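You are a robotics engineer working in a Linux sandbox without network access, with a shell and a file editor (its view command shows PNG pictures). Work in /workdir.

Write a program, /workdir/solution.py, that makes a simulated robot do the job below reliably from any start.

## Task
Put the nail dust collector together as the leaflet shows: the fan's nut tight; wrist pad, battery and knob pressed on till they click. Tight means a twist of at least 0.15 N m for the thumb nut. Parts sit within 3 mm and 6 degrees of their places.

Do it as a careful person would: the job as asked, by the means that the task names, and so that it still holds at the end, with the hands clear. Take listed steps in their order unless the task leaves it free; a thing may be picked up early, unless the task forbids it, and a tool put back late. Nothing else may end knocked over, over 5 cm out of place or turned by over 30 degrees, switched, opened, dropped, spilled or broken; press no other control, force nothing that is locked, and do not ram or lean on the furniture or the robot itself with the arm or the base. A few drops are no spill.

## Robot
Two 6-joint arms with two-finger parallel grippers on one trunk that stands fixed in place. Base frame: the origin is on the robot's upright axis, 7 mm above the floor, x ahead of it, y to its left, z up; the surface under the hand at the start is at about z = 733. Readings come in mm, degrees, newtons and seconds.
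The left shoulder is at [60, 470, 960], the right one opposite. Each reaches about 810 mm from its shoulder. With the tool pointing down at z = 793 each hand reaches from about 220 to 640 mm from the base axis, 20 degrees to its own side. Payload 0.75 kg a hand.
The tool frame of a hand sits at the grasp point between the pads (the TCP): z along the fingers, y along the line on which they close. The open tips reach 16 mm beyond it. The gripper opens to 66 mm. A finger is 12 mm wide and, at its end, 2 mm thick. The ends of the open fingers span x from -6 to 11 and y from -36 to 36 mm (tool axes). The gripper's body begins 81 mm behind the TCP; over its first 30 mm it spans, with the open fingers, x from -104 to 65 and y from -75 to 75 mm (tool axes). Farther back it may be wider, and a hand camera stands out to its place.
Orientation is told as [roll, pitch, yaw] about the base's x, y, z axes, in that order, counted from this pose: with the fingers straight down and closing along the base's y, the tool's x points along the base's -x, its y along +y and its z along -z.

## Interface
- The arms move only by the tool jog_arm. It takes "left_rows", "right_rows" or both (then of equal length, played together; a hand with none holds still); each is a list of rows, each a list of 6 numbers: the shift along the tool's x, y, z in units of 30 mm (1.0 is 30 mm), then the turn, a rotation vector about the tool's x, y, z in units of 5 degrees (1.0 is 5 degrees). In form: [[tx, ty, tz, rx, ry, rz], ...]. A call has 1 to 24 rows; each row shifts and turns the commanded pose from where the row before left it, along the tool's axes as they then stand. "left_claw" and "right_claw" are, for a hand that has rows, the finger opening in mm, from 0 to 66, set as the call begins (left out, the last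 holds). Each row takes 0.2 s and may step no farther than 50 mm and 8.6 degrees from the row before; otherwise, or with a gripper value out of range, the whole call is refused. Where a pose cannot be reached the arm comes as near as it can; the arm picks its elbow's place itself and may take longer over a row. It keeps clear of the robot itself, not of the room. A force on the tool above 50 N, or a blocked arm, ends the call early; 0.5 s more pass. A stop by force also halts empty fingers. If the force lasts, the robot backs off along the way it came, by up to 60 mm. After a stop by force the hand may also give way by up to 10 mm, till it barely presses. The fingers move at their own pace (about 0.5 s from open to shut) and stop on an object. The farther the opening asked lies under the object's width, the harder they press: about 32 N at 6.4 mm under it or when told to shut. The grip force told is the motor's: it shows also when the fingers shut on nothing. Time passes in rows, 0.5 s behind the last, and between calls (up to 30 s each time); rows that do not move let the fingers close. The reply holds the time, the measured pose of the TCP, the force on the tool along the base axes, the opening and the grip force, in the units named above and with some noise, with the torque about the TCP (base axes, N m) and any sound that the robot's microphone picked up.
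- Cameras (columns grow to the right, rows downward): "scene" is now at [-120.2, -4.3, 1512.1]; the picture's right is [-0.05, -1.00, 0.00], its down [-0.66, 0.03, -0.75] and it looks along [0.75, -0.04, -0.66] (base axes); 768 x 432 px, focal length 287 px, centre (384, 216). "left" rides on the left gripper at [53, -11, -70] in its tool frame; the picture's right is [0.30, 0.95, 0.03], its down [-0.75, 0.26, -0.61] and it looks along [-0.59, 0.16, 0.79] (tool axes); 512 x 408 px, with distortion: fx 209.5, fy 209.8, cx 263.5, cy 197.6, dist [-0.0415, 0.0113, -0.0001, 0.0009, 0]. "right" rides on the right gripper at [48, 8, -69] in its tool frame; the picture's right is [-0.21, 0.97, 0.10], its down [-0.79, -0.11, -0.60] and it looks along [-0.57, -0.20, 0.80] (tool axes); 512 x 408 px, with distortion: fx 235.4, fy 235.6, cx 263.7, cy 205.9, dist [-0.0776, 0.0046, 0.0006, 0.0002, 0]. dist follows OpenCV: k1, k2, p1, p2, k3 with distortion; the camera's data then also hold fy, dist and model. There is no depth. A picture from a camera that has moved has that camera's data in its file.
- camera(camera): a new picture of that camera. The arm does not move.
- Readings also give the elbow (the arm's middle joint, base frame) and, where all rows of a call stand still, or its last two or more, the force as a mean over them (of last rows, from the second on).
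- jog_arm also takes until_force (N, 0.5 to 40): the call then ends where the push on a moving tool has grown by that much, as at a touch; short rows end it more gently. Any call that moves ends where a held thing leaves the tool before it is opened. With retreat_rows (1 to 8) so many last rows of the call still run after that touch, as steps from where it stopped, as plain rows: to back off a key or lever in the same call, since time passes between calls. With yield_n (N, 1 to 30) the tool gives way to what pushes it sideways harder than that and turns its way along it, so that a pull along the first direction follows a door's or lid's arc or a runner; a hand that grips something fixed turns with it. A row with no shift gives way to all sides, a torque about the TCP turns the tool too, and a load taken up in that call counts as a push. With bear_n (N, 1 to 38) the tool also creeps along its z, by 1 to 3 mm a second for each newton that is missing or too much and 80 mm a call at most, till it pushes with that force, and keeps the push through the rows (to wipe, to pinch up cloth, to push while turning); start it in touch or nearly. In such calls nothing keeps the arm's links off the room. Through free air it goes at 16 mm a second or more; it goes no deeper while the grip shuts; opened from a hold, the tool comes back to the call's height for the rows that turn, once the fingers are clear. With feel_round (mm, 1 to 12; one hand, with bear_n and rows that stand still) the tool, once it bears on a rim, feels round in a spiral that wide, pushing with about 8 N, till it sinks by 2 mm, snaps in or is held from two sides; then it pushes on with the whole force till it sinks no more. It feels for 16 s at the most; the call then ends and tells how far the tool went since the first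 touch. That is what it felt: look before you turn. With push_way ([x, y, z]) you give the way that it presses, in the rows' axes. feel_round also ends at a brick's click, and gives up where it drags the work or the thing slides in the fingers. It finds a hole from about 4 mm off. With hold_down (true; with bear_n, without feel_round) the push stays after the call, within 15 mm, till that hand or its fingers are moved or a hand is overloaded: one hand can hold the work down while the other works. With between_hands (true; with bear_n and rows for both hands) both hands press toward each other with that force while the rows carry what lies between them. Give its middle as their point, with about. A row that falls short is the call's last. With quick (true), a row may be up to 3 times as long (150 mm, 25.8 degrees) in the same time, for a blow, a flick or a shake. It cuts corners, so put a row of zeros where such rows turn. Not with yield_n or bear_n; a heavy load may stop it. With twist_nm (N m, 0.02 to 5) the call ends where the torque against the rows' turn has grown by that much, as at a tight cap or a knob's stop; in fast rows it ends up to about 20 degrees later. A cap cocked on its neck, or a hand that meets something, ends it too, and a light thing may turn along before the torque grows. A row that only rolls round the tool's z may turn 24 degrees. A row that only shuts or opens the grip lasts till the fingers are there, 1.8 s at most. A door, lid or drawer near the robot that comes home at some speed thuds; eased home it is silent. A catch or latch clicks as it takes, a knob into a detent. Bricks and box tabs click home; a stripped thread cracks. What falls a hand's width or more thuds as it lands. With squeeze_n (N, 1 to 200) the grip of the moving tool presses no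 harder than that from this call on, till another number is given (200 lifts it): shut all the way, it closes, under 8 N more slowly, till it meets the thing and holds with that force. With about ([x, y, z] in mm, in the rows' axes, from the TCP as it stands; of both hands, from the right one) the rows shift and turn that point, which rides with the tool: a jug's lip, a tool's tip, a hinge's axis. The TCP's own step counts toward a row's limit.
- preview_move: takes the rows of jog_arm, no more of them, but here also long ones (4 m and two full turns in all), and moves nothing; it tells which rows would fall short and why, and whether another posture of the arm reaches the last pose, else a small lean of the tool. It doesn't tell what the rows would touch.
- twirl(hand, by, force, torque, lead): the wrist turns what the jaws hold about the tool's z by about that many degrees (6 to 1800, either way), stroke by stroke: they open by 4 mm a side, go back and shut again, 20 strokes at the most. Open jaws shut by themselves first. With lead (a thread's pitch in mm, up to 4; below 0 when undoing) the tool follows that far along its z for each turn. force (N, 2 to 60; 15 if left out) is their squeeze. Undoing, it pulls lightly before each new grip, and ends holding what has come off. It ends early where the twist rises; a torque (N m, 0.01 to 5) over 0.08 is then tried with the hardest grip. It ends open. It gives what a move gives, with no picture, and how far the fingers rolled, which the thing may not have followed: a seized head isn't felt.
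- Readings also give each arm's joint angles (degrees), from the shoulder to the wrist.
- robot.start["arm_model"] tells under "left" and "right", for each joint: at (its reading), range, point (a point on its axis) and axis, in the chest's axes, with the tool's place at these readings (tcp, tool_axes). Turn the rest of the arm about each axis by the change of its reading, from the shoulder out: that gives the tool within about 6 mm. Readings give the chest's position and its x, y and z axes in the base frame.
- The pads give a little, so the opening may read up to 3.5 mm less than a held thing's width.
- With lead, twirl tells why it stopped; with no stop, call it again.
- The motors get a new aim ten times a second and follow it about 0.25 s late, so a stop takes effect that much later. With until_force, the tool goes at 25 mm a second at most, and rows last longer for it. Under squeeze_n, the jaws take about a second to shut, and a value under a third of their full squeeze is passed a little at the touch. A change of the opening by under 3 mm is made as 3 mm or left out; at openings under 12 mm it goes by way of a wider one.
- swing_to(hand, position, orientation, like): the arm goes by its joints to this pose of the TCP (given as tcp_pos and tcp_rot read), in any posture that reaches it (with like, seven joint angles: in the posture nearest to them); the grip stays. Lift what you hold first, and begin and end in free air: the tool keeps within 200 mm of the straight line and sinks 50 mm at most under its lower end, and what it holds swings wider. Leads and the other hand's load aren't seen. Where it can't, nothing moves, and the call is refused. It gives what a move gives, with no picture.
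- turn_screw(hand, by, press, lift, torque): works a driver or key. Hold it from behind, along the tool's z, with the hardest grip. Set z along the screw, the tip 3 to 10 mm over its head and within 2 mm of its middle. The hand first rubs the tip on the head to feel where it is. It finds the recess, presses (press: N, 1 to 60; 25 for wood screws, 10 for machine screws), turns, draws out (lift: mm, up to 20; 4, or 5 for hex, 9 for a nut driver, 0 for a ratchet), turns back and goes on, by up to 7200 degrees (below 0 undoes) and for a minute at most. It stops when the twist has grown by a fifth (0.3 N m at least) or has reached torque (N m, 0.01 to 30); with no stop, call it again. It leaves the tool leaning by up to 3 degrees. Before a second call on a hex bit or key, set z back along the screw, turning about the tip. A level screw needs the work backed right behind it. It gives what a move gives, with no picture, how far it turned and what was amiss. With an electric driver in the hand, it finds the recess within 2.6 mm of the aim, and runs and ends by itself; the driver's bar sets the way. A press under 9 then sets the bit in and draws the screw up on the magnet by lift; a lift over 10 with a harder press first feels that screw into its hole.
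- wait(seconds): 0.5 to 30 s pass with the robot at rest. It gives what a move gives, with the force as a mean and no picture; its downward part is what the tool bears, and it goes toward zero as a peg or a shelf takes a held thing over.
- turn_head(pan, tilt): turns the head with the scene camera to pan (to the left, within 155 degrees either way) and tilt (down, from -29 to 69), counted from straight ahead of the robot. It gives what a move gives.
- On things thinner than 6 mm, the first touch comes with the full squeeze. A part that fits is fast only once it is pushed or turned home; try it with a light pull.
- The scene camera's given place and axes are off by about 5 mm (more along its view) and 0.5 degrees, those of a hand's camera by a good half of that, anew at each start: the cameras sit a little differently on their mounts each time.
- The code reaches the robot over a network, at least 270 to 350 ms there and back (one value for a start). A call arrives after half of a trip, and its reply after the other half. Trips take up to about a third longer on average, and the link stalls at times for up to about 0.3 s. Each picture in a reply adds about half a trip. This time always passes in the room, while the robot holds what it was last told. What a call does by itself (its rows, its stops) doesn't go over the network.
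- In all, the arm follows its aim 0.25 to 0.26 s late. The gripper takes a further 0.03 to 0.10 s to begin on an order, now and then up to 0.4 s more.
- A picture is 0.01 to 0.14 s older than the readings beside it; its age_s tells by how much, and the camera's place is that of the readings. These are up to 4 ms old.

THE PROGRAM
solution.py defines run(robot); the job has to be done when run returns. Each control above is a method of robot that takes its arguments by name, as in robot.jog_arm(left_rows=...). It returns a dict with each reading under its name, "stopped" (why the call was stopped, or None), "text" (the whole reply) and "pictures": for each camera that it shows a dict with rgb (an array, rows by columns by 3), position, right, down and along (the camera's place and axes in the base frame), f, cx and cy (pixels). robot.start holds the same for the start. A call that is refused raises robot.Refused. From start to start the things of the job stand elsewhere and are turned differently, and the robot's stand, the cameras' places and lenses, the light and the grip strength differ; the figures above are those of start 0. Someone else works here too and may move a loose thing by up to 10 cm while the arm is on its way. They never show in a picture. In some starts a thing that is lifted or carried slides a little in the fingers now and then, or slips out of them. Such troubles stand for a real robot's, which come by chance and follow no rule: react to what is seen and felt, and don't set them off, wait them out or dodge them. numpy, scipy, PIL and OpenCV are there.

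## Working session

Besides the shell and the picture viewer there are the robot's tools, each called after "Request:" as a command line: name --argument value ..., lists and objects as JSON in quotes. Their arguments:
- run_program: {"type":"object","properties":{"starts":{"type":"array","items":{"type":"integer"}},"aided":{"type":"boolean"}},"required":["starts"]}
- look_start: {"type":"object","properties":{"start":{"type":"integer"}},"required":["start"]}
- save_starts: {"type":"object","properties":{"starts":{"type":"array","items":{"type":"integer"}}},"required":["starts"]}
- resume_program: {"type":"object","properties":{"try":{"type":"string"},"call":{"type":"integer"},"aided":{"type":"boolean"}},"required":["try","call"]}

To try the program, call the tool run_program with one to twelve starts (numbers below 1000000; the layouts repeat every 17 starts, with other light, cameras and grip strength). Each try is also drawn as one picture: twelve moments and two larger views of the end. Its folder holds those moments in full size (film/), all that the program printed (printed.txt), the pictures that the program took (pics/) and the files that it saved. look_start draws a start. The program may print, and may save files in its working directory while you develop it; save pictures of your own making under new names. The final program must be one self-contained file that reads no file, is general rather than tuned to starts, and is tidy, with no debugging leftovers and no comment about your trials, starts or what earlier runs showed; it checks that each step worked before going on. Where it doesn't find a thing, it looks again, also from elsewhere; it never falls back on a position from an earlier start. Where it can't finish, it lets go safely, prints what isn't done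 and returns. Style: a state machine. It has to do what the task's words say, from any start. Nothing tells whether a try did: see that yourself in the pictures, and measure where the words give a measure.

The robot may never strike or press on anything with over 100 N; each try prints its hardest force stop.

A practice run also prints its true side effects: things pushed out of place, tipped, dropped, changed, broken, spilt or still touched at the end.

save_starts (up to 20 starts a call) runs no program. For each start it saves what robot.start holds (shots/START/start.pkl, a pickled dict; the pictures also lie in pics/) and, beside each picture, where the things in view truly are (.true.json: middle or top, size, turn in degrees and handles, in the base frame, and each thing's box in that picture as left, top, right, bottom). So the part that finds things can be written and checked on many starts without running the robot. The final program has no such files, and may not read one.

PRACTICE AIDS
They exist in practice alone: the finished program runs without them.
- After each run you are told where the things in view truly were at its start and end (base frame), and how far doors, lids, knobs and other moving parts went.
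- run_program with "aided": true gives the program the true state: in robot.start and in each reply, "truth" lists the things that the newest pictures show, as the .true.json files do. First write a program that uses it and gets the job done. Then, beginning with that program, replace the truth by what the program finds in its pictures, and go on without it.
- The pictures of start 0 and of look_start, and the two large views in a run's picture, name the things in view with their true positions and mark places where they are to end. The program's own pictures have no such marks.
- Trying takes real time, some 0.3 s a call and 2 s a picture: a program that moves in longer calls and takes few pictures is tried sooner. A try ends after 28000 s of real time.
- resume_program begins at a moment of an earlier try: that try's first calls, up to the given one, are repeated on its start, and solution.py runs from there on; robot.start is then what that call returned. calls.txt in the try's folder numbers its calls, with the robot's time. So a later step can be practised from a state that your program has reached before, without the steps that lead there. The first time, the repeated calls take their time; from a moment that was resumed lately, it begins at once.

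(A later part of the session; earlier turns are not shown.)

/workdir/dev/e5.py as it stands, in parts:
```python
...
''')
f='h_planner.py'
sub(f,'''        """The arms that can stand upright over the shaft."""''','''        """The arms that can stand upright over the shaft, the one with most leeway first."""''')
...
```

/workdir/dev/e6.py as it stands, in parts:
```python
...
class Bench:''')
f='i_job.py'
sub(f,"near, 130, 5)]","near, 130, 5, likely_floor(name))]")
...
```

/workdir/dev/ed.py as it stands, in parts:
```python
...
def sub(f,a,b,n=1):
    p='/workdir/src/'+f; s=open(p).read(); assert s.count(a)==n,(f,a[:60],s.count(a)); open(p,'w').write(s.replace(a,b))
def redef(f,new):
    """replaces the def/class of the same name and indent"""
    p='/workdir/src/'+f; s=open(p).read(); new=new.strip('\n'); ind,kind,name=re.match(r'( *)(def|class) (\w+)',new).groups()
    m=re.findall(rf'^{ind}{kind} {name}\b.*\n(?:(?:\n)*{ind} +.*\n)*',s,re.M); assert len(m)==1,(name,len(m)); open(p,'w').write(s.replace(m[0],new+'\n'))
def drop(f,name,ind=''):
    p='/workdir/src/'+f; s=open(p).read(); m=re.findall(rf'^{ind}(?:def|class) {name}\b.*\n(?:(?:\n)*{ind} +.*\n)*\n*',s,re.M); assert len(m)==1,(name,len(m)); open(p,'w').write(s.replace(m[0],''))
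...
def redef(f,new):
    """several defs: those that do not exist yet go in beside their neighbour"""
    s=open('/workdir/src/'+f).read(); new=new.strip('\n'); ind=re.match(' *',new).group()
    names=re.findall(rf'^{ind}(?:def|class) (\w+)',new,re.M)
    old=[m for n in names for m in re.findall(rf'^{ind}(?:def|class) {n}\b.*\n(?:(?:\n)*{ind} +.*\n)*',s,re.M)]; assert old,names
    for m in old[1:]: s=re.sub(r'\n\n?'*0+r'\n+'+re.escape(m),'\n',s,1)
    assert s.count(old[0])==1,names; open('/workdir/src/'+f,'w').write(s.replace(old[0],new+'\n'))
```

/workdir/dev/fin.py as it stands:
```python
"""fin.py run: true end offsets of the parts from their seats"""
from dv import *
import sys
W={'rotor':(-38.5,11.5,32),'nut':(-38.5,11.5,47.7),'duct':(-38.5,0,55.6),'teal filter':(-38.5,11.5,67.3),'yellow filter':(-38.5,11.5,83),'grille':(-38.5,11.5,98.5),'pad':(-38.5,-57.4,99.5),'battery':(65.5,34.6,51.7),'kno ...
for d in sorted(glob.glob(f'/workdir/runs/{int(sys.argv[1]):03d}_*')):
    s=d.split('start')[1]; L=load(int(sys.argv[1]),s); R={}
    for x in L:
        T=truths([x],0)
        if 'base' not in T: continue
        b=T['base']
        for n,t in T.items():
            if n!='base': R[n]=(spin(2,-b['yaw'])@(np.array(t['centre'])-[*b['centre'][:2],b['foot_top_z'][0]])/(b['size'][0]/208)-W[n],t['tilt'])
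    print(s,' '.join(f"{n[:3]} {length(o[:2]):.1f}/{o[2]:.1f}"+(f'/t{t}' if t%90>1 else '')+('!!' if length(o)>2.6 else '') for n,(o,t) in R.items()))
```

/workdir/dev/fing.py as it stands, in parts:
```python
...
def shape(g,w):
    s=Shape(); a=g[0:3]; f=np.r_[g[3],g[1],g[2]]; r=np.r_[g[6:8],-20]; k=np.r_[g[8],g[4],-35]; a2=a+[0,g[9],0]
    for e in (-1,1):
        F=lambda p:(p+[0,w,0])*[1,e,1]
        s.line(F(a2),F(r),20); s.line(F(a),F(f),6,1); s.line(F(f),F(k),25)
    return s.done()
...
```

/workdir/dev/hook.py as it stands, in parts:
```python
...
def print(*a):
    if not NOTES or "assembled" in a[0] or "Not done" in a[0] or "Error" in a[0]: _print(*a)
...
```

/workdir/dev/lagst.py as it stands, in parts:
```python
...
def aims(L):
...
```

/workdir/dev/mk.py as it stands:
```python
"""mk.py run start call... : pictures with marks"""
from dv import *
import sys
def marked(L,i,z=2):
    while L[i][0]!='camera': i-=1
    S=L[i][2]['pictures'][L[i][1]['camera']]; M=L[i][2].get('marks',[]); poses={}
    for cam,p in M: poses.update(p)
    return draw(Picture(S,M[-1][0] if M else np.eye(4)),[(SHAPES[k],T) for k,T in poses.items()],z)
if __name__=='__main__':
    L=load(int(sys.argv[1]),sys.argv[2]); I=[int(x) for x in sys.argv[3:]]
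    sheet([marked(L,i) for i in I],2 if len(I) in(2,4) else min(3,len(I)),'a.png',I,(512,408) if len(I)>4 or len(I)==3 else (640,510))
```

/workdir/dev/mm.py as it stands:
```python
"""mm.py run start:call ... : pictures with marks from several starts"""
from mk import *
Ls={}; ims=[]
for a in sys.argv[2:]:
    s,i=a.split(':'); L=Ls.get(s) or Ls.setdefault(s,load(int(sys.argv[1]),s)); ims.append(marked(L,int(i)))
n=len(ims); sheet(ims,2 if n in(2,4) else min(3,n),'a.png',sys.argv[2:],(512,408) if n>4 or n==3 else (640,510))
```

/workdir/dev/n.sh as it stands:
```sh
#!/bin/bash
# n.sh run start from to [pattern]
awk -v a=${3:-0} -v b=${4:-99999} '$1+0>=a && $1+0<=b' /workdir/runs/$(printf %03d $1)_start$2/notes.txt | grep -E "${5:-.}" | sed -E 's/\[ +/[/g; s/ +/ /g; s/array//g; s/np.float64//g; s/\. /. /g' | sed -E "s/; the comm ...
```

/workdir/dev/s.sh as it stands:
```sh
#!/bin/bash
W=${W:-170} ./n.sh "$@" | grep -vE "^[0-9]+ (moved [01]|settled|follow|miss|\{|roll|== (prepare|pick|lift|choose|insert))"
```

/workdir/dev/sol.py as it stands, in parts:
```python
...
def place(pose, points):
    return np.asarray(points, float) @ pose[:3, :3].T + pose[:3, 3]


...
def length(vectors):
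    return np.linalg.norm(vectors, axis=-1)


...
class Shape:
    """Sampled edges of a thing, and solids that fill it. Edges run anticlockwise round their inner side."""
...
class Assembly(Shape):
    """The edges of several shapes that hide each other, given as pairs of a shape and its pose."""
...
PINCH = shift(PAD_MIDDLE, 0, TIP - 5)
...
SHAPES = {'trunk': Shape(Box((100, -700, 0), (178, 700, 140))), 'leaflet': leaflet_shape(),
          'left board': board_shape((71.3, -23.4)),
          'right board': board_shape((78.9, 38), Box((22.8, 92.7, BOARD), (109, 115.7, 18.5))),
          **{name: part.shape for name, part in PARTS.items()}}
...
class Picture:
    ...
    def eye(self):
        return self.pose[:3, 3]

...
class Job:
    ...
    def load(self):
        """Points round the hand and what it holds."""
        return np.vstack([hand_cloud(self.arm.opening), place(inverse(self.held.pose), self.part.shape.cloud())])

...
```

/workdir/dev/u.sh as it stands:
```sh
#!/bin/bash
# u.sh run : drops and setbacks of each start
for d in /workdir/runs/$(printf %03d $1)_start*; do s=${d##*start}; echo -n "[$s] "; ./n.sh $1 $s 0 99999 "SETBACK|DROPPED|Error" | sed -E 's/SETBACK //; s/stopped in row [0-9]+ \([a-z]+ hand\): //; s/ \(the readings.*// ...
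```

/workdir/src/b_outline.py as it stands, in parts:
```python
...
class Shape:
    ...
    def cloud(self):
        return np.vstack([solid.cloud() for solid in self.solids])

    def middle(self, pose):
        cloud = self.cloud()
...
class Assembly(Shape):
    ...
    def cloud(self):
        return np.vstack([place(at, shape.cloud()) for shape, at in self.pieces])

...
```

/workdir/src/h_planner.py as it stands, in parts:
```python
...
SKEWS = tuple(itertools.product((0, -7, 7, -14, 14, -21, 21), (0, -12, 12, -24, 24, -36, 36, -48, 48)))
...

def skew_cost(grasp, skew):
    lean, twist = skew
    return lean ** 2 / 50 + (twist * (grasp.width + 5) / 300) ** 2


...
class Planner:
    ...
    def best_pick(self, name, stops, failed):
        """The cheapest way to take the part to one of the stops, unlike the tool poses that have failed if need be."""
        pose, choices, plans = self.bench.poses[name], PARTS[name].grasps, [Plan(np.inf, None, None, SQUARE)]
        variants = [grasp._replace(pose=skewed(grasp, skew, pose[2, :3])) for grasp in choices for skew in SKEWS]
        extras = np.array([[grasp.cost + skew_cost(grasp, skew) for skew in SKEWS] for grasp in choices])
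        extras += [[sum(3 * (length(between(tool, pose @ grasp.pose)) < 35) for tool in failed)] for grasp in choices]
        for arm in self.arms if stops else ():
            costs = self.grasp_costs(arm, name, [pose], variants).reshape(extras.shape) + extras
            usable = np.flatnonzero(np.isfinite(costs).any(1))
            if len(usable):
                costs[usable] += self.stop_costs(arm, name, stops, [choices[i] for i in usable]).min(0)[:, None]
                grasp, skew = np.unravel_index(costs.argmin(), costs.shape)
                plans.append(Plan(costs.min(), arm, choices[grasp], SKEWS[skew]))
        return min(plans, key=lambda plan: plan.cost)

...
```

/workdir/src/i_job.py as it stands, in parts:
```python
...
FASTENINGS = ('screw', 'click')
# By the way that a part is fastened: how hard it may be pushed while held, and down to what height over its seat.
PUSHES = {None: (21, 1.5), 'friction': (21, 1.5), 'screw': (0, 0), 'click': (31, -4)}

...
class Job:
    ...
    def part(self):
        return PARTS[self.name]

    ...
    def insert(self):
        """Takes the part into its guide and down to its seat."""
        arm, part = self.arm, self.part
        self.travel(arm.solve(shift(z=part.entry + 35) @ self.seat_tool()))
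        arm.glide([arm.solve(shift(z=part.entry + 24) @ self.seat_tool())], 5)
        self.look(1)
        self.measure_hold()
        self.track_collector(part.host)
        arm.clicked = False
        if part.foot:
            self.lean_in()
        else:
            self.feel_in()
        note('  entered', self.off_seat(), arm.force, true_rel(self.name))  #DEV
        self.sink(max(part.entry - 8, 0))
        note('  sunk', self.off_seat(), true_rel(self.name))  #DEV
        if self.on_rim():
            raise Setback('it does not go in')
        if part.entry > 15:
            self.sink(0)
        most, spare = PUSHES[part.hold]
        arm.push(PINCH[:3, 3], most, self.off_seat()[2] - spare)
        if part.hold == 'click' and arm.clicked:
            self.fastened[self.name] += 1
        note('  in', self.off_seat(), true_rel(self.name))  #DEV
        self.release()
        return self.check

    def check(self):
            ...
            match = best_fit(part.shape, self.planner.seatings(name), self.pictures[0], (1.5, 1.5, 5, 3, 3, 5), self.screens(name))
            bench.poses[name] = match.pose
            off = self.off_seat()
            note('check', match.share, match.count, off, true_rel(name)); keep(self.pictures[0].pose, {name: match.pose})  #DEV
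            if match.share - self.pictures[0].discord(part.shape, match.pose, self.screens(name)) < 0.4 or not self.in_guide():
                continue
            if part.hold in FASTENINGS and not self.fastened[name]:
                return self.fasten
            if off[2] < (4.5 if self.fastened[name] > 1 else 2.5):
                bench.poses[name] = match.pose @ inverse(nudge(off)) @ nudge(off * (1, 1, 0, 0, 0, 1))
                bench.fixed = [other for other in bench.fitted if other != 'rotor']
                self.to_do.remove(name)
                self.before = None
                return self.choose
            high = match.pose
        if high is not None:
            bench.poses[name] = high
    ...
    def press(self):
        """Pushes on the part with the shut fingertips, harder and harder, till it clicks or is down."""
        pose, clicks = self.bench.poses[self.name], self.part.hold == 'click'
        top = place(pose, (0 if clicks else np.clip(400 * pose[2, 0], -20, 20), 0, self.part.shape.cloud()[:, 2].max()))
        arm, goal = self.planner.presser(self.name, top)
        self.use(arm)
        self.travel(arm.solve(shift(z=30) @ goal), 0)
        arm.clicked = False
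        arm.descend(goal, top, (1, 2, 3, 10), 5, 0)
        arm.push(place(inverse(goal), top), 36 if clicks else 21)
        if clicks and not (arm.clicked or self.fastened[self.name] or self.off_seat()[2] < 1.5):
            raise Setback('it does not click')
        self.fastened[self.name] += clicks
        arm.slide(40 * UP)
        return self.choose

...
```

```bash
cd /workdir/dev; sed -n 12,30p ../src/b_outline.py; ./s.sh 39 77 300 430 | grep -E "==|check|push|in \[|sunk|SETB|leant|entered" | head -50
```

```text
class Shape:
    """Sampled edges of a thing, and solids that fill it. Edges run anticlockwise round their inner side."""
    PLAY = 0.4  # how far an edge may be from where the model has it

    def __init__(self, *solids, envelopes=()):
        self.opaque, self.solids = solids, solids + envelopes
        self.samples = np.zeros((0, 15))
        self.fine = False  # edges added while this is set show only from near by
        self.colour = UNKNOWN_COLOUR

    def add(self, points, tangents, tint=ANY, radius=0.0, quadrant=np.zeros(6)):
        """With a radius, the edge is the contour of a cylinder round the points, within that quadrant."""
        rows = np.full((len(points), 15), float(self.fine))
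        rows[:, :3], rows[:, 3:6], rows[:, 6], rows[:, 7], rows[:, 8:14] = points, tangents, tint, radius, quadrant
        self.samples = np.vstack([self.samples, rows])

    def line(self, start, end, count, *look):
318 == carry teal filter left
318 == align teal filter left
329 leant [-52 52 0] [0.4 -1.1 -2.9 2.2 0.3 -0.8] [-5.2 4.8 3.2]
330 entered [-1.9 -1.2 26.3 1.4 -0.9 -0.6] [-1.1 1.1 0.9] (T([-38.7, 11.1, 95.1]), 179.0, 3)
332 sunk [-0.2 -1.5 22.4 1. -1.3 0.1] (T([-39.6, 10.7, 91.1]), -180.0, 2)
337 in [-0.5 -1.1 -1. 0.5 0.3 0.1] (T([-39.6, 10.7, 67.4]), -180.0, 0)
339 == check teal filter left
341 check 0.82 258 [0.2 0.6 0 -0.1 0.2 0 ] (T([-39.6, 10.7, 67.4]), -180.0, 0)
343 == find yellow filter left
358 == carry yellow filter right
358 == align yellow filter right
375 SETBACK something is in the way
375 == recover yellow filter right
380 == carry yellow filter right
380 == align yellow filter right
393 leant [-52 -52 0] [1.2 0.1 1. 0.6 1.4 0.1] [-4.8 -5.3 2.1]
394 entered [-2.1 -1.9 12.7 2.6 0.3 -0.1] [-1. 1.7 3.6] (T([-36.5, 10.9, 97.1]), 0.0, 2)
396 sunk [0 -1.5 10.5 0.7 -0.4 -0.7] (T([-38.7, 11.1, 95.1]), 0.0, 1)
399 push 6 [0.8 0.9 11.8] [0.2 -0.2 -0.5] False
400 push 11 [2.8 5.3 13. ] [-0.2 -0.9 -1.6] False
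401 push 16 [-1.1 -2.2 16.7] [-0.2 -1.6 -4. ] False
402 push 21 [-1.2 -0.3 18.5] [-1.1 -2. -9.5] False
403 in [-1.4 -0.5 1.5 1.2 1.4 -0.6] (T([-37.4, 10.5, 85.2]), 0.0, 2)
405 == check yellow filter right
407 check 0.82 273 [-0.4 0.9 1.4 0 0 -0.1] (T([-37.4, 10.5, 85.2]), 0.0, 2)
410 == find grille right
423 == carry grille right
423 == align grille right
```

```bash
cd /workdir/dev; cat > p.py <<'E'
from ed import *
sub('b_outline.py',"""        self.samples = np.zeros((0, 15))
        self.fine""","""        self.points = np.vstack([solid.cloud() for solid in self.solids])
        self.samples = np.zeros((0, 15))
        self.fine""")
sub('b_outline.py',"""        return np.vstack([solid.cloud() for solid in self.solids])

    def middle""","""        return self.points

    def middle""")
redef('h_planner.py','''
def skew_costs(shape, grasp):
    """The wider the grasp and the larger the part, the less readily it turns."""
    size = length(shape.cloud() - (grasp.pose @ PINCH)[:3, 3]).max()
    return np.square(SKEWS) @ (1 / 50, ((grasp.width + size / 12) / 300) ** 2)


def skew_cost():
    pass
''')
drop('h_planner.py','skew_cost')
sub('h_planner.py',"np.array([[grasp.cost + skew_cost(grasp, skew) for skew in SKEWS] for grasp in choices])","np.array([grasp.cost + skew_costs(SHAPES[name], grasp) for grasp in choices])")
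sub('i_job.py',"'friction': (21, 1.5)","'friction': (21, -1.5)")
sub('i_job.py',"if off[2] < (4.5 if self.fastened[name] > 1 else 2.5):","if not part.hold or off[2] < min(1.2 + 1.3 * self.fastened[name], 4.5 if part.hold in FASTENINGS else 2.8):")
sub('i_job.py',"36 if clicks else 21)","36 if clicks or self.fastened[self.name] else 21)")
sub('i_job.py',"self.fastened[self.name] += clicks","self.fastened[self.name] += 1")
E
python p.py && sed -n 72,106p ../src/b_outline.py; grep -n "Shape(" ../src/*.py | grep -v "Box\|Drum"; python build.py hook.py && python reach.py 5
```

```text
        """Points, tangents and tints of the edges that show from the eye when the shape is at the pose.

        screens: pairs of a shape and its pose that may hide them."""
        eye = place(inverse(pose), eye)
        points, tangents, tints, radii, first, second, fine = np.split(self.samples, [3, 6, 7, 8, 11, 14], 1)
        toward = eye - points
        toward -= tangents * (toward * tangents).sum(1, keepdims=True)
        sine = np.minimum(radii / (length(toward)[:, None] + 1e-9), 1)
        outward = unit(toward) * sine + np.cross(tangents, unit(toward)) * np.sqrt(1 - sine ** 2)
        points = points + outward * radii
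        shown = ((outward * first).sum(1) >= 0) & ((outward * second).sum(1) >= 0) & (sine[:, 0] < 0.8)
        shown &= (fine[:, 0] == 0) | (length(eye) < 550)
        for solid in self.opaque:
            shown &= ~solid.hides(points + 0.45 * outward * radii, eye)
        for screen, at in screens:
            onto = inverse(at) @ pose
            shown[shown] = ~screen.hides(place(onto, points[shown]), place(onto, eye))
        return place(pose, points[shown]), tangents[shown] @ pose[:3, :3].T, tints[shown, 0].astype(int)


class Assembly(Shape):
    """The edges of several shapes that hide each other, given as pairs of a shape and its pose."""
    PLAY = 1.0

    def __init__(self, pieces):
        super().__init__()
        self.pieces = pieces

    def cloud(self):
        return np.vstack([place(at, shape.cloud()) for shape, at in self.pieces])

    def seen_from(self, pose, eye, screens=()):
        placed = [(shape, pose @ at) for shape, at in self.pieces]
        found = [shape.seen_from(at, eye, [*screens, *placed[:i], *placed[i + 1:]]) for i, (shape, at) in enumerate(placed)]
        return [np.concatenate(column) for column in zip(*found)]
../src/e_calibration.py:77:    shape = Shape()
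5 [] [-715, -715] [ 347. -164.   15.] roto:l5/40>40 nut:r4/30>30 duct*:l14 duct:l4/40>40 teal:r2 yell:r2 gril:r1 pad:r2 batt*:l16/41>50 batt:r1/10>10 knob:r2 30
```

```bash
cd /workdir/dev; cat > p.py <<'E'
from ed import *
sub('b_outline.py',"np.vstack([solid.cloud() for solid in self.solids])","np.vstack([np.zeros((0, 3))] + [solid.cloud() for solid in self.solids])")
sub('b_outline.py',"""        self.pieces = pieces

    def cloud(self):
        return np.vstack([place(at, shape.cloud()) for shape, at in self.pieces])
""","""        self.pieces, self.points = pieces, np.vstack([place(at, shape.cloud()) for shape, at in pieces])
""")
E
python p.py && python build.py hook.py && python -c "
import sol; sol.Shape(); print(sol.Assembly([(sol.SHAPES['nut'],sol.np.eye(4))]).cloud().shape)"
```

```text
(68, 3)
```

Request:
run_program --starts '[72,79,80,88,91,93,95,90]' --aided true

```text
start 72: the program ran to its end; ended at 1774 s after 641 calls; force stops 0; side effects: none; picture: runs/040_start72/film.png
truly, at the start (base frame, mm): dust collector base middle [421.0, 32.0, 766.0], turned 107.0 degrees; black fan rotor middle [640.0, -331.0, 755.0], turned -90.0 degrees; white fan duct middle [485.0, 457.0, 784.0], turned -76.0 degrees; teal carbon filter middle [389.0, -204.0, 752.0], turned -109.0 degrees; yellow pleated filter middle [437.0, 261.0, 753.0], turned 101.0 degrees; metal grille middle [627.0, -80.0, 751.0], turned 86.0 degrees; thumb nut middle [363.0, 153.0, 746.0], turned -176.0 degrees; pink wrist pad middle [708.0, -271.0, 758.0], turned -13.0 degrees; blue battery pack middle [490.0, -273.0, 757.0], turned -31.0 degrees; black speed knob middle [633.0, 258.0, 754.0], turned 179.0 degrees; filter board middle [484.0,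 336.0, 749.0], turned -72.0 degrees
truly, at the end (base frame, mm): dust collector base middle [356.0, 2.0, 766.0], turned 84.0 degrees; white fan duct middle [353.0, -36.0, 795.0], turned 84.0 degrees; yellow pleated filter middle [341.0, -34.0, 822.0], turned -96.0 degrees; metal grille middle [343.0, -26.0, 839.0], turned 84.0 degrees; pink wrist pad middle [708.0, -271.0, 758.0], turned -13.0 degrees; blue battery pack middle [490.0, -273.0, 757.0], turned -31.0 degrees; black speed knob middle [633.0, 258.0, 754.0], turned 179.0 degrees; filter board middle [484.0, 336.0, 749.0], turned -72.0 degrees; duct board middle [558.0, -257.0, 747.0], turned -90.0 degrees
Not done: grille, pad, battery, knob

start 79: the program ran to its end; ended at 1357 s after 525 calls; force stops 0; side effects: none; picture: runs/040_start79/film.png
truly, at the start (base frame, mm): dust collector base middle [438.0, -78.0, 765.0], turned -174.0 degrees; black fan rotor middle [592.0, 137.0, 754.0], turned -125.0 degrees; white fan duct middle [630.0, 324.0, 782.0], turned -26.0 degrees; teal carbon filter middle [468.0, -247.0, 752.0], turned -16.0 degrees; yellow pleated filter middle [425.0, -400.0, 752.0], turned 92.0 degrees; metal grille middle [658.0, -201.0, 749.0], turned 110.0 degrees; thumb nut middle [373.0, 52.0, 745.0], turned 108.0 degrees; pink wrist pad middle [560.0, -413.0, 760.0], turned -6.0 degrees; blue battery pack middle [406.0, 237.0, 756.0], turned -126.0 degrees; black speed knob middle [710.0, -404.0, 747.0], turned 18.0 degrees; duct board middle [513.0, 237.0, 746.0], turned -102.0 degrees; filter board middle [530.0, -370.0, 748.0], turned -97.0 degrees
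truly, at the end (base frame, mm): dust collector base middle [422.0, -94.0, 765.0], turned 178.0 degrees; black fan rotor middle [459.0, -105.0, 770.0], turned 129.0 degrees; white fan duct middle [459.0, -95.0, 793.0], turned 178.0 degrees; yellow pleated filter middle [458.0, -107.0, 820.0], turned 178.0 degrees; metal grille middle [658.0, -201.0, 749.0], turned 110.0 degrees; thumb nut middle [459.0, -106.0, 786.0], turned 114.0 degrees; pink wrist pad middle [560.0, -413.0, 760.0], turned -6.0 degrees; blue battery pack middle [406.0, 237.0, 756.0], turned -126.0 degrees; black speed knob middle [710.0, -404.0, 747.0], turned 18.0 degrees; filter board middle [530.0, -370.0, 748.0], turned -97.0 degrees; duct board middle [513.0, 237.0, 746.0], turned -102.0 degrees
Not done: grille, pad, battery, knob

start 80: the program ran to its end; ended at 1473 s after 616 calls; force stops 0; side effects: none; picture: runs/040_start80/film.png
truly, at the start (base frame, mm): dust collector base middle [546.0, -40.0, 770.0], turned -85.0 degrees; black fan rotor middle [639.0, 132.0, 759.0], turned 35.0 degrees; white fan duct middle [642.0, 370.0, 788.0], turned -41.0 degrees; teal carbon filter middle [367.0, -254.0, 757.0], turned 66.0 degrees; yellow pleated filter middle [411.0, -455.0, 757.0], turned -175.0 degrees; metal grille middle [569.0, -263.0, 757.0], turned -21.0 degrees; thumb nut middle [378.0, -19.0, 750.0], turned -64.0 degrees; pink wrist pad middle [588.0, -436.0, 765.0], turned -104.0 degrees; blue battery pack middle [505.0, 327.0, 761.0], turned 91.0 degrees; black speed knob middle [731.0, -353.0, 752.0], turned -31.0 degrees
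truly, at the end (base frame, mm): dust collector base middle [364.0, -58.0, 770.0], turned -90.0 degrees; white fan duct middle [364.0, -19.0, 799.0], turned -90.0 degrees; yellow pleated filter middle [375.0, -20.0, 826.0], turned 90.0 degrees; metal grille middle [375.0, -19.0, 842.0], turned 90.0 degrees; pink wrist pad middle [307.0, -19.0, 843.0], turned -90.0 degrees; blue battery pack middle [399.0, -123.0, 796.0], turned -91.0 degrees; black speed knob middle [330.0, -124.0, 792.0], turned 63.0 degrees; filter board middle [523.0, -363.0, 753.0], turned -83.0 degrees; duct board middle [551.0, 233.0, 751.0], turned -90.0 degrees
The collector is assembled.

start 88: the program ran to its end; ended at 1329 s after 567 calls; force stops 0; side effects: none; picture: runs/040_start88/film.png
truly, at the start (base frame, mm): dust collector base middle [443.0, -115.0, 770.0], turned 3.0 degrees; black fan rotor middle [472.0, 108.0, 759.0], turned 43.0 degrees; white fan duct middle [520.0, 298.0, 787.0], turned -117.0 degrees; teal carbon filter middle [411.0, -445.0, 757.0], turned 9.0 degrees; yellow pleated filter middle [516.0, -273.0, 757.0], turned 98.0 degrees; metal grille middle [407.0, -315.0, 757.0], turned -174.0 degrees; thumb nut middle [318.0, 83.0, 756.0], turned -83.0 degrees; pink wrist pad middle [569.0, -411.0, 767.0], turned 100.0 degrees; blue battery pack middle [351.0, 178.0, 761.0], turned -177.0 degrees; black speed knob middle [512.0, -436.0, 758.0], turned 179.0 degrees; filter board middle [462.0, -363.0, 753.0], turned -81.0 degrees; duct board middle [392.0, 202.0, 751.0], turned -86.0 degrees; leaflet middle [715.0, -21.0, 877.0], turned -84.0 degrees
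truly, at the end (base frame, mm): dust collector base middle [341.0, -58.0, 770.0], turned 3.0 degrees; white fan duct middle [304.0, -60.0, 799.0], turned 2.0 degrees; yellow pleated filter middle [303.0, -49.0, 825.0], turned -178.0 degrees; metal grille middle [304.0, -49.0, 840.0], turned -178.0 degrees; pink wrist pad middle [306.0, -115.0, 841.0], turned -178.0 degrees; blue battery pack middle [403.0, -21.0, 795.0], turned 4.0 degrees; black speed knob middle [406.0, -88.0, 792.0], turned -75.0 degrees; filter board middle [462.0, -364.0, 753.0], turned -81.0 degrees; duct board middle [392.0, 202.0, 751.0], turned -86.0 degrees
The collector is assembled.

start 91: the program ran to its end; ended at 1254 s after 515 calls; force stops 0; side effects: none; picture: runs/040_start91/film.png
truly, at the start (base frame, mm): dust collector base middle [449.0, -117.0, 770.0], turned -86.0 degrees; black fan rotor middle [574.0, 60.0, 759.0], turned -68.0 degrees; white fan duct middle [599.0, 241.0, 787.0], turned -68.0 degrees; teal carbon filter middle [292.0, -309.0, 756.0], turned 78.0 degrees; yellow pleated filter middle [355.0, -436.0, 758.0], turned 85.0 degrees; metal grille middle [527.0, -355.0, 758.0], turned 2.0 degrees; thumb nut middle [287.0, -28.0, 751.0], turned 42.0 degrees; pink wrist pad middle [497.0, -489.0, 765.0], turned 79.0 degrees; blue battery pack middle [412.0, 303.0, 761.0], turned -26.0 degrees; black speed knob middle [623.0, -409.0, 753.0], turned -129.0 degrees; filter board middle [436.0, -409.0, 753.0], turned -100.0 degrees; duct board middle [477.0, 174.0, 752.0], turned -91.0 degrees
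truly, at the end (base frame, mm): dust collector base middle [428.0, -110.0, 770.0], turned -86.0 degrees; white fan duct middle [426.0, -73.0, 798.0], turned -87.0 degrees; yellow pleated filter middle [437.0, -72.0, 824.0], turned 93.0 degrees; metal grille middle [437.0, -72.0, 839.0], turned 93.0 degrees; pink wrist pad middle [371.0, -76.0, 841.0], turned 93.0 degrees; blue battery pack middle [465.0, -171.0, 795.0], turned -88.0 degrees; black speed knob middle [399.0, -175.0, 792.0], turned -65.0 degrees; filter board middle [438.0, -409.0, 753.0], turned -100.0 degrees; duct board middle [477.0, 174.0, 752.0], turned -91.0 degrees
The collector is assembled.

start 93: the program ran to its end; ended at 1431 s after 615 calls; force stops 0; side effects: none; picture: runs/040_start93/film.png
truly, at the start (base frame, mm): dust collector base middle [458.0, -79.0, 757.0], turned -163.0 degrees; black fan rotor middle [546.0, 130.0, 746.0], turned -13.0 degrees; white fan duct middle [641.0, 305.0, 773.0], turned -51.0 degrees; teal carbon filter middle [418.0, -465.0, 744.0], turned -166.0 degrees; yellow pleated filter middle [392.0, -347.0, 744.0], turned 111.0 degrees; metal grille middle [561.0, -332.0, 744.0], turned -5.0 degrees; thumb nut middle [337.0, 128.0, 737.0], turned -88.0 degrees; pink wrist pad middle [617.0, -205.0, 747.0], turned 14.0 degrees; blue battery pack middle [459.0, 320.0, 747.0], turned -155.0 degrees; black speed knob middle [695.0, -477.0, 740.0], turned 166.0 degrees; duct board middle [505.0, 177.0, 738.0], turned -91.0 degrees; filter board middle [489.0, -397.0, 740.0], turned -81.0 degrees
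truly, at the end (base frame, mm): dust collector base middle [367.0, -105.0, 757.0], turned 175.0 degrees; white fan duct middle [405.0, -108.0, 786.0], turned 175.0 degrees; yellow pleated filter middle [403.0, -119.0, 812.0], turned 175.0 degrees; metal grille middle [403.0, -119.0, 828.0], turned -5.0 degrees; pink wrist pad middle [410.0, -52.0, 829.0], turned -5.0 degrees; blue battery pack middle [300.0, -134.0, 783.0], turned -5.0 degrees; black speed knob middle [306.0, -66.0, 779.0], turned 176.0 degrees; filter board middle [489.0, -397.0, 740.0], turned -81.0 degrees
The collector is assembled.

start 95: the program ran to its end; ended at 1583 s after 630 calls; force stops 0; side effects: none; picture: runs/040_start95/film.png
truly, at the start (base frame, mm): dust collector base middle [500.0, -65.0, 765.0], turned 86.0 degrees; black fan rotor middle [572.0, 149.0, 754.0], turned 71.0 degrees; white fan duct middle [561.0, 340.0, 783.0], turned 131.0 degrees; teal carbon filter middle [468.0, -423.0, 752.0], turned 8.0 degrees; yellow pleated filter middle [387.0, -298.0, 752.0], turned 102.0 degrees; metal grille middle [569.0, -249.0, 752.0], turned 10.0 degrees; thumb nut middle [475.0, 138.0, 751.0], turned -101.0 degrees; pink wrist pad middle [677.0, -404.0, 760.0], turned -68.0 degrees; blue battery pack middle [400.0, 267.0, 756.0], turned -83.0 degrees; black speed knob middle [593.0, -421.0, 753.0], turned -51.0 degrees; duct board middle [517.0, 214.0, 746.0], turned -88.0 degrees
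truly, at the end (base frame, mm): dust collector base middle [493.0, -67.0, 765.0], turned 81.0 degrees; white fan duct middle [487.0, -104.0, 794.0], turned 81.0 degrees; teal carbon filter middle [477.0, -102.0, 805.0], turned -99.0 degrees; yellow pleated filter middle [476.0, -102.0, 820.0], turned -99.0 degrees; metal grille middle [477.0, -102.0, 836.0], turned 81.0 degrees; pink wrist pad middle [543.0, -112.0, 837.0], turned 82.0 degrees; blue battery pack middle [468.0, 3.0, 791.0], turned -99.0 degrees; black speed knob middle [536.0, -8.0, 787.0], turned 88.0 degrees; filter board middle [518.0, -337.0, 748.0], turned -78.0 degrees; duct board middle [517.0, 214.0, 746.0], turned -88.0 degrees
The collector is assembled.

start 90: the program ran to its end; ended at 1489 s after 618 calls; force stops 0; side effects: none; picture: runs/040_start90/film.png
truly, at the start (base frame, mm): dust collector base middle [350.0, -159.0, 763.0], turned 15.0 degrees; black fan rotor middle [562.0, 35.0, 752.0], turned 172.0 degrees; white fan duct middle [618.0, 172.0, 780.0], turned -30.0 degrees; teal carbon filter middle [354.0, -504.0, 751.0], turned 89.0 degrees; yellow pleated filter middle [312.0, -349.0, 751.0], turned 150.0 degrees; metal grille middle [533.0, -366.0, 751.0], turned -40.0 degrees; thumb nut middle [345.0, 93.0, 749.0], turned -116.0 degrees; pink wrist pad middle [521.0, -521.0, 760.0], turned -95.0 degrees; blue battery pack middle [388.0, 291.0, 754.0], turned 73.0 degrees; black speed knob middle [606.0, -573.0, 746.0], turned -180.0 degrees; duct board middle [463.0, 176.0, 744.0], turned -98.0 degrees; filter board middle [428.0, -450.0, 746.0], turned -95.0 degrees
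truly, at the end (base frame, mm): dust collector base middle [344.0, -156.0, 763.0], turned 12.0 degrees; white fan duct middle [308.0, -164.0, 792.0], turned 13.0 degrees; yellow pleated filter middle [305.0, -153.0, 818.0], turned -167.0 degrees; metal grille middle [306.0, -152.0, 833.0], turned 13.0 degrees; pink wrist pad middle [320.0, -217.0, 834.0], turned 13.0 degrees; blue battery pack middle [399.0, -110.0, 788.0], turned 12.0 degrees; black speed knob middle [414.0, -175.0, 785.0], turned -18.0 degrees; filter board middle [428.0, -450.0, 746.0], turned -95.0 degrees; duct board middle [463.0, 176.0, 745.0], turned -98.0 degrees
The collector is assembled.
```

```bash
cd /workdir/dev; ./u.sh 40; python fin.py 40; ./s.sh 40 72 360 520 | grep -vE "near|== (recover|carry)" | sed -n '/find grille/,$p' | head -64; ./s.sh 40 79 330 400 | grep -vE "near|== (recover|carry)" | sed -n '/find grille/,$p' | head -8
```

```text
[72]  | 341 it is not where it was | 429 it is not on its seat | 443 no grasp reaches it x3 | 545 not found | 556 no grasp reaches it x7
[79]  | 63 something is in the way | 369 no grasp reaches it x12
[80]  | 164 something is in the way x2
[88] 
[90]  | 348 the held thing left the tool x2 | 483 it is not where it was
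[91] 
[93]  | 85 something is in the way x2
[95] 
72 rot 0.7/-0.7 duc 1.0/-0.1 tea 0.4/-0.7 yel 0.8/-0.2 gri 9.1/1.5/t2!! nut 0.7/-0.2 pad 380.7/-81.3!! bat 382.8/-34.5!! kno 309.3/-35.1!!
79 rot 1.7/-0.4 duc 0.8/-0.5 tea 0.5/-0.0 yel 1.4/-0.4 gri 224.3/-88.3/t3!! nut 0.7/0.2 pad 394.2/-78.1!! bat 373.2/-34.4!! kno 502.7/-41.0!!
80 rot 0.7/0.0 duc 0.5/0.4 tea 0.7/0.7 yel 0.7/0.0 gri 0.7/0.5 nut 0.7/0.3 pad 0.6/0.5 bat 0.6/1.3 kno 0.6/-0.2
88 rot 0.8/-0.1 duc 0.4/1.0 tea 1.2/0.7 yel 0.2/0.4 gri 1.0/0.4 nut 0.3/0.7 pad 0.9/0.4 bat 0.3/0.8 kno 0.4/0.2
90 rot 1.3/-0.1 duc 0.6/1.0 tea 0.9/0.7 yel 0.2/0.4 gri 1.3/0.4 nut 0.9/0.7 pad 1.7/0.4 bat 0.3/0.8 kno 0.9/0.2
91 rot 0.9/-0.8 duc 0.6/-0.5 tea 1.5/-0.7 yel 0.7/-0.8 gri 0.7/-0.7 nut 0.6/0.1 pad 1.2/0.3 bat 0.8/0.3 kno 0.4/-0.3
93 rot 0.4/-0.4 duc 0.5/0.5 tea 0.4/-0.0 yel 0.8/-0.4 gri 0.8/0.4 nut 0.4/0.2 pad 0.5/0.4 bat 0.8/1.3 kno 0.4/-0.3
95 rot 0.7/-0.5 duc 0.5/0.2 tea 1.4/-0.3 yel 0.7/-0.8 gri 1.4/-0.1 nut 0.9/-0.0 pad 1.3/-0.1 bat 1.7/1.1/t2 kno 0.8/-0.5
390 == find grille left
393 recognise grille 0.97 275 284 [631.7 -85.1 3.2 -2.9 2.4 85.2] moved 2.14 False
395 track grille 0.98 0.98 278 all 0.98 553 [-0.1 -0.2 -0.4 -0.1 0.1 0 ]
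395 relay 8.30 Counter({'table': 138, 'seat': 2})
395 plan 8.30 right tilt 46.49 skew (7, -24) at [-7.3 0 23.2]
400 track grille 0.94 0.94 249 all 0.94 249 [1.3 0.1 -0.6 0.5 -0.2 0 ]
405 track grille 0.91 0.91 204 all 0.93 453 [0.1 -0.3 -0.2 0 -0.1 0 ]
408 hold (0, -6) 0.43 0.72 192 [-1.7 -0.1 3.6 -0.6 1.2 -0.8] w 6.60
408 == align grille right
410 view [-100.8 0.1 142.1]
411 hold kept 0.78 0.78 192 [0 -0.1 0.1 0 0 0.2] w 6.60
411 track base 0.75 0.74 185 all 0.74 185 [-1. 1. 0 0 0 -0.3]
411 host duct 0.70 72 [-1.2 0.1 -0.1 0 0 0.2]
414 hold kept 0.76 0.76 192 [-0.2 0 0.3 0 0.1 0.1] w 6.60
414 track base hidden 17
414 host duct 0.67 77 [-0.1 0 0 0 0 0 ]
419 leant [-52 -52 0] [1.9 0.6 1.4 0.3 0.3 0.3] [-1.3 -1.8 2.9]
420 entered [0 -1.1 1. 0.6 0.4 0.8] [-0.8 -0.6 4.8] (T([-31.8, 12.9, 100 ]), 1.0, 2)
421 sink [1.8 -2.9 0.7 -0.2 -0.5 -0.2] [1.2 0.2 10 ] (T([-30.6, 11. , 100 ]), 0.0, 2)
422 hold (0, -6) 0.56 0.69 189 [-2.8 2.1 3.3 0.3 0.5 0.2] w 6.60
422 sunk [-2.3 -5. 0.7 -0.1 -1. 0.1] (T([-30.6, 11. , 100 ]), 0.0, 2)
423 in [-1.5 -5.1 1.7 -0.3 -1.1 0.1] (T([-29.5, 10.1, 101. ]), 0.0, 3)
425 == check grille right
427 track base 0.75 0.76 305 all 0.77 303 [1.5 -2.3 -0.4 0 0 0 ]
427 host duct 0.58 210 [0.1 0 -0.1 0 0 0.2]
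427 check 0.69 284 [-0.2 0.9 4. 0 0 0.3] (T([-29.5, 10.1, 100 ]), 0.0, 2)
429 track base 0.70 0.70 275 all 0.70 275 [0.2 -0.4 -0.2 0 0 -0.2]
429 host duct 0.60 172 [0 0 -0.1 0 0 0.1]
429 check 0.77 230 [-0.9 0.9 3.1 0 0 0.2] (T([-29.5, 10.1, 100 ]), 0.0, 2)
429 SETBACK it is not on its seat
433 == find grille right
435 recognise grille 0.76 284 284 [343.2 -43. 91.2 0 0 83.7] moved 20.57 True
437 recognise grille 0.78 215 241 [715.4 -118.1 54.8 34.3 53.6 68. ] moved 96.88 True
440 recognise grille 0.74 270 270 [505.2 225.9 57.9 68.7 -25.2 66.4] moved 113.92 True
443 track grille 0.59 0.60 192 all 0.59 192 [0.4 -3.3 1.6 1.2 0.4 0.4]
443 relay inf Counter({'table': 146, 'seat': 2})
443 SETBACK no grasp reaches it
448 == find grille right
450 recognise grille 0.84 271 271 [717.8 -50.8 70.3 17.4 70.2 32.7] moved 67.59 True
452 track grille 0.32 0.32 19 all 0.15 69 [-3.8 -0.1 0.8 1. 19.6 -31.7]
454 recognise grille 0.76 258 258 [717.8 -118.4 52.5 10.4 59.9 26.7] moved 7.39 True
457 recognise grille 0.69 238 238 [593.7 334.8 56.4 14.9 51.6 63.2] moved 49.65 True
460 track grille 0.66 0.74 249 all 0.74 249 [6. 11.5 1.3 0.4 0.9 -4. ]
460 relay inf Counter({'table': 144, 'seat': 2})
460 SETBACK no grasp reaches it
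465 == find grille right
467 recognise grille 0.84 269 269 [713.3 -72.3 88. -97.5 5.1 -135.4] moved 34.45 True
469 track grille 0.22 0.92 13 all 0.92 13 [-1. 1.5 16.5 -2. -18.9 -11. ]
469 relay inf Counter({'table': 144, 'seat': 2})
469 SETBACK no grasp reaches it
474 == check duct right
476 track base 0.88 0.88 92 all 0.88 92 [-0.2 0.7 0 0 0 -0.1]
476 host base 0.88 92 [0 0 0 0 0 0.]
476 check 0.73 206 [0.4 -0.4 -1.1 0 0.1 0.1] (T([-38.5, -1. , 55.5]), 0.0, 0)
478 == find grille right
480 recognise grille 0.71 254 254 [718.7 -24. 63.2 28.6 68.9 47.4] moved 50.94 True
483 recognise grille 0.75 276 276 [517.8 229.5 57.6 66.9 -33.6 77.1] moved 101.56 True
485 track grille 0.54 0.26 60 all 0.23 60 [5.7 5.3 4.3 20.2 -2.4 38.1]
487 recognise grille 0.66 274 274 [610 -80.2 50.6 39.9 -39.4 82.6] moved 127.30 True
489 recognise grille 0.78 277 277 [501.5 238.3 50.2 51.5 -31.8 90.9] moved 111.41 True
491 recognise grille 0.00 0 60 [718.7 -24. 63.2 28.6 68.9 47.4] moved 210.56 False
495 recognise grille 0.00 0 56 [718.7 -24. 63.2 28.6 68.9 47.4] moved 218.44 False
497 recognise grille 0.00 0 38 [718.7 -24. 63.2 28.6 68.9 47.4] moved 329.65 False
500 recognise grille 0.00 0 60 [718.7 -24. 63.2 28.6 68.9 47.4] moved 538.29 False
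361 == find grille right
363 recognise grille 0.23 284 284 [610.9 -471.1 4.8 -3.8 0.3 173.3] moved 4.00 False
365 recognise grille 0.71 247 247 [648.6 -397.2 54.8 88.9 5.8 135.4] moved 79.31 True
367 recognise grille 0.84 68 68 [675.8 -463.1 73. 45.3 37.8 106.8] moved 64.82 True
369 track grille 0.06 0.67 27 all 0.67 27 [6. -3.7 9.7 40.6 0.3 -14.7]
369 relay inf Counter({'table': 134, 'seat': 2})
369 SETBACK no grasp reaches it
373 == find grille right
```

```bash
cd /workdir/dev; python mm.py 40 72:405 72:408 72:414 72:427 72:435 79:361; for x in "79 46 63" "80 146 164" "93 70 85"; do W=130 ./n.sh 40 $x | grep -vE "near" | tail -12; done
```

```text
54 moved 101111 [-1.5 -0.9 0.3 -0.6 -0.2 5.1]
55 moved 000111 [-3. 0.4 -2.3 -0.3 0 5.4]
56 moved 111111 [-1.7 -0.9 0.1 -0.5 -0.1 -0.5]
57 moved 000111 [-0.9 0.5 -2.9 -0.2 -0.2 0.4]
58 moved 000011 [-0.9 -1. -3.3 -0.9 0 1. ]
59 moved 001111 [-2.1 2.2 -4.1 0.4 0.4 0.7]
60 moved 111111 [-1.4 1.5 -3.4 0.1 -0.2 -0.1]
61 moved 000111 [-1.1 0 -3.8 -0.4 0.1 0.4]
62 moved 001111 [-1.4 0 -2.4 0.2 0.4 0.2]
63 moved 000111 [-0.6 1.7 -6.2 0.7 0.2 0.2]
63 SETBACK something is in the way
63 == recover rotor left
154 == insert nut right
157 hold kept 0.83 0.83 55 [0 0 -0.1 0 0 0 ] w 25.20
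157 track base 0.89 0.88 125 all 0.85 329 [-0.5 0.1 0 0 0 0.1]
157 host base 0.85 329 [0 0 0 0 0 0.]
159 moved 001111 [-0.9 0.2 0 0.6 -0.8 3.8]
160 moved 000101 [-2. -1.2 -2.4 0.7 -0.8 2.1]
161 moved 111111 [-1.8 -1.7 -1.5 -0.4 0.4 0 ]
162 moved 000110 [-1.8 -1.4 -3.3 -0.2 0.3 0.1]
163 moved 111111 [-0.2 1.5 -1.4 -0.1 0.2 -0.1]
164 moved 000111 [-1.5 -4.5 -4. -1.2 0.7 -1.8]
164 SETBACK something is in the way
164 == recover nut right
75 host base 0.88 282 [0 0.1 0 0 0 0 ]
77 moved 001111 [-2.9 1.7 -2.6 -1. 0 -0.1]
78 moved 111111 [0.9 0.9 -3. 0.2 0.1 0.1]
79 moved 000101 [-1.2 -1.5 -5.3 0 -0.3 -0.7]
80 moved 111111 [-0.3 1. -0.5 0 -0.1 0 ]
81 moved 000110 [-1.4 0.8 -4.2 0.2 0 0.2]
82 moved 111111 [0 -1.6 -3.2 0.2 0 0.1]
83 moved 001111 [0.2 -1.9 -0.2 0.8 0.4 0.4]
84 moved 111111 [0 -1.1 0.2 -0.1 -0.1 0 ]
85 moved 000111 [-1. 2.3 -7.1 0.5 0.2 0.6]
85 SETBACK something is in the way
85 == recover rotor left
```

View /workdir/pics/a.png

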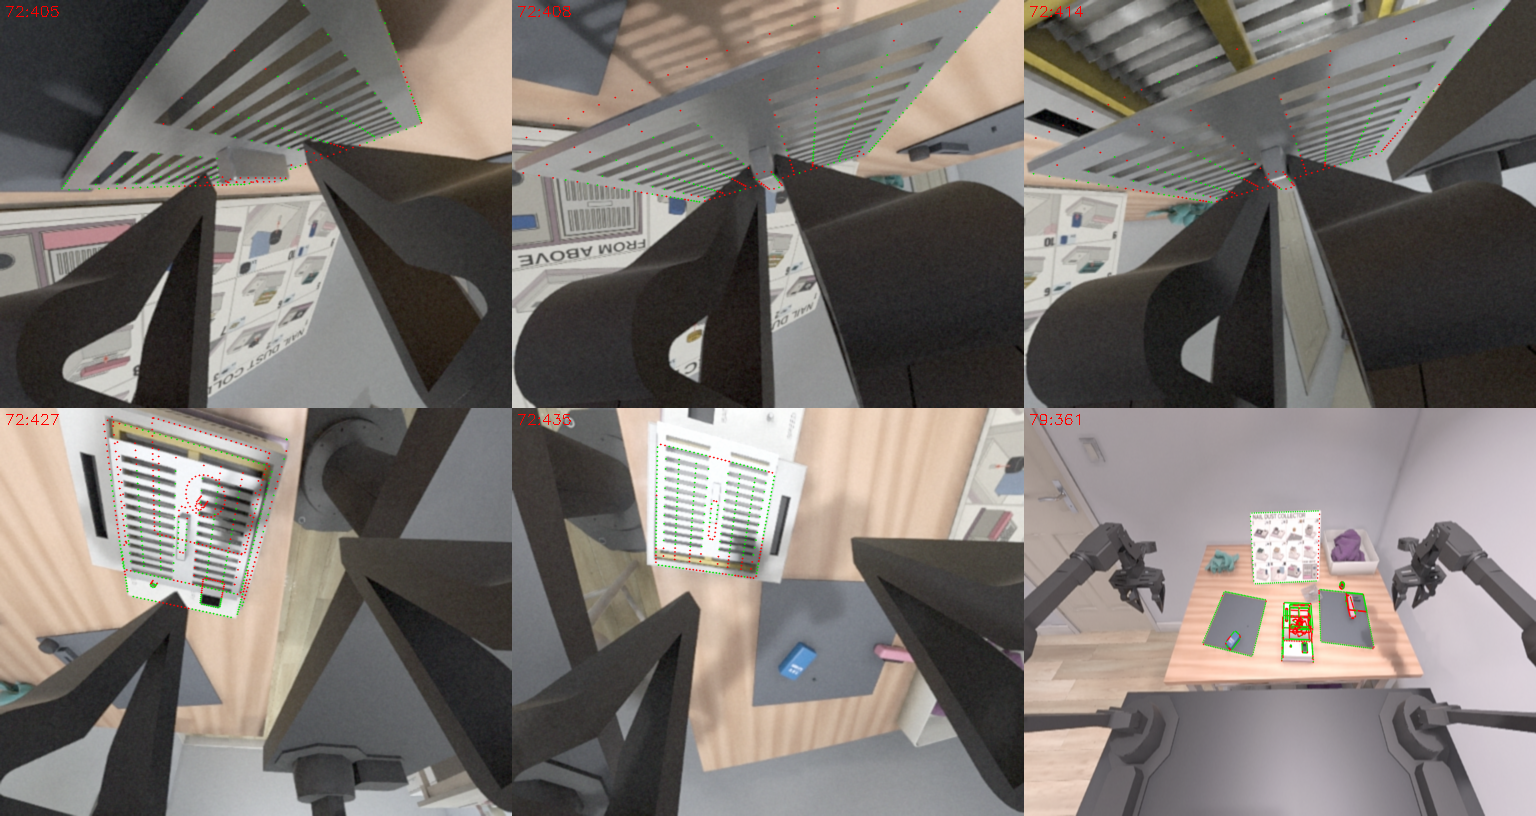

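```bash
cd /workdir/dev; cat > dr5.py <<'E'
from lagst import *
for s,I in ((93,range(77,86)),(79,range(55,64)),(80,range(159,165))):
    L=load(40,s); A=aims(L); N={int(l.split()[0]):l.split()[2] for l in open(f'/workdir/runs/040_start{s}/notes.txt') if ' moved 0' in l[:22] or ' moved 1' in l[:22]}
    print(s,A[I[0]][2].round())
    for i in I: print(i,N.get(i),'lag',(A[i][2]-A[i][1]).round(2),'daim',(A[i][1]-A[i-1][1]).round(2),len(L[i][1][A[i][0]+'_rows']))
E
python dr5.py | sed -E 's/ +/ /g'
```

```text
93 [-58. 55. 53. -9. 41. 15.]
77 001111 lag [ 0.15 0.5 -0.03 -0.88 0.54 0.86] daim [ 0. -0. 3.29 -0.34 -4.37 0.26] 5
78 111111 lag [ 0.23 0.72 -0.41 -0.25 0.4 0.15] daim [-0.04 1.38 -3.13 0.64 3. -0.41] 7
79 000101 lag [ 0.03 0.96 -0.33 -0.12 -0.18 0.06] daim [-0. -0. -0. -0.43 -0. 1.03] 5
80 111111 lag [ 0.19 0.24 0.33 -0.22 0.01 0.23] daim [-0.03 -0.1 -0. 0.37 0.02 -0.96] 8
81 000110 lag [ 0.03 0.57 0.32 0.17 0.44 -0.25] daim [-0. -0. 0. -0.11 -0.6 -0. ] 5
82 111111 lag [ 0.05 1.19 -1.09 0.12 0.61 -0.24] daim [-0. 0.09 -0.21 0.1 0.74 -0.03] 7
83 001111 lag [ 0. 1.7 -1.2 -0.13 0.93 0.09] daim [-0. 0. -1.74 0.69 1.68 -1.16] 5
84 111111 lag [ 0.06 0.81 -0.69 -0.01 0.49 -0.05] daim [ 0.05 -0.26 2.06 -0.79 -1.91 1.28] 7
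85 000111 lag [ 0.03 0.92 0.3 0.09 -0.25 -0.21] daim [-0. -0. 0. 0.33 0.15 -0.68] 5
79 [ -51. 53. 61. -19. 26. -154.]
55 000111 lag [ 0. 0.64 0.5 -0.7 0.26 0.63] daim [-0. -0. 0. 0.81 -0.27 -0.97] 5
56 111111 lag [ 0.12 0.25 0.28 -0.55 0.14 0.47] daim [ 1.36 1.39 -2.15 -7.92 3.66 12.28] 7
57 000111 lag [-0.06 0.32 0.6 0.18 -0.19 -0.34] daim [-0. -0. 0. 0.8 -0.31 -1.09] 5
58 000011 lag [-0.06 0.37 0.89 -0.87 -0.37 0.92] daim [-0. -0. 0. 0. -0.58 -1.01] 5
59 001111 lag [-0.04 0.34 0.65 -0.66 -0.21 0.7 ] daim [-0. 0. -0.21 1.45 1.42 -1.01] 5
60 111111 lag [ 0.08 0.12 1.04 -0.56 -0.51 0.73] daim [-0.03 0.21 -0.31 -0.91 0. 1.65] 8
61 000111 lag [ 0.06 0.29 0.98 -0.56 0.04 0.52] daim [-0. -0. 0. -0.55 -0.98 0.02] 5
62 001111 lag [ 0.05 0.46 0.23 -0.92 -0.01 0.8 ] daim [-0. 0. -0.19 1.29 1.36 -1.11] 5
63 000111 lag [ 0.05 0.73 0.27 -0.19 0.16 0.45] daim [-0. -0. 0. 0.01 -0.31 0.02] 5
80 [56. 45. 67. -5. 62. 34.]
159 001111 lag [-0.11 0.63 -0.33 0.01 0.26 0.23] daim [-0. -0. 2.58 0.14 -3.93 -3.77] 5
160 000101 lag [-0.04 0.58 0.26 0.01 -0.13 0.35] daim [-0. -0. 0. -0.25 0. 1.8 ] 5
161 111111 lag [ 0.13 0.44 -0.14 0.02 0.47 0.1 ] daim [-0.27 1.31 -2.23 0.34 2.59 1.82] 7
162 000110 lag [0.16 0.45 0.23 0.13 0.22 0.1 ] daim [-0. -0. 0. -0.17 -0.35 -0. ] 5
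163 111111 lag [ 0.18 0.91 -0.95 0.06 0.68 0.21] daim [-0. -0. -0.08 0.1 0.21 0.03] 7
164 000111 lag [ 0.1 0.94 -0.54 0. 0.79 0.07] daim [-0. -0. 0. -0.3 0.78 1.81] 5
```

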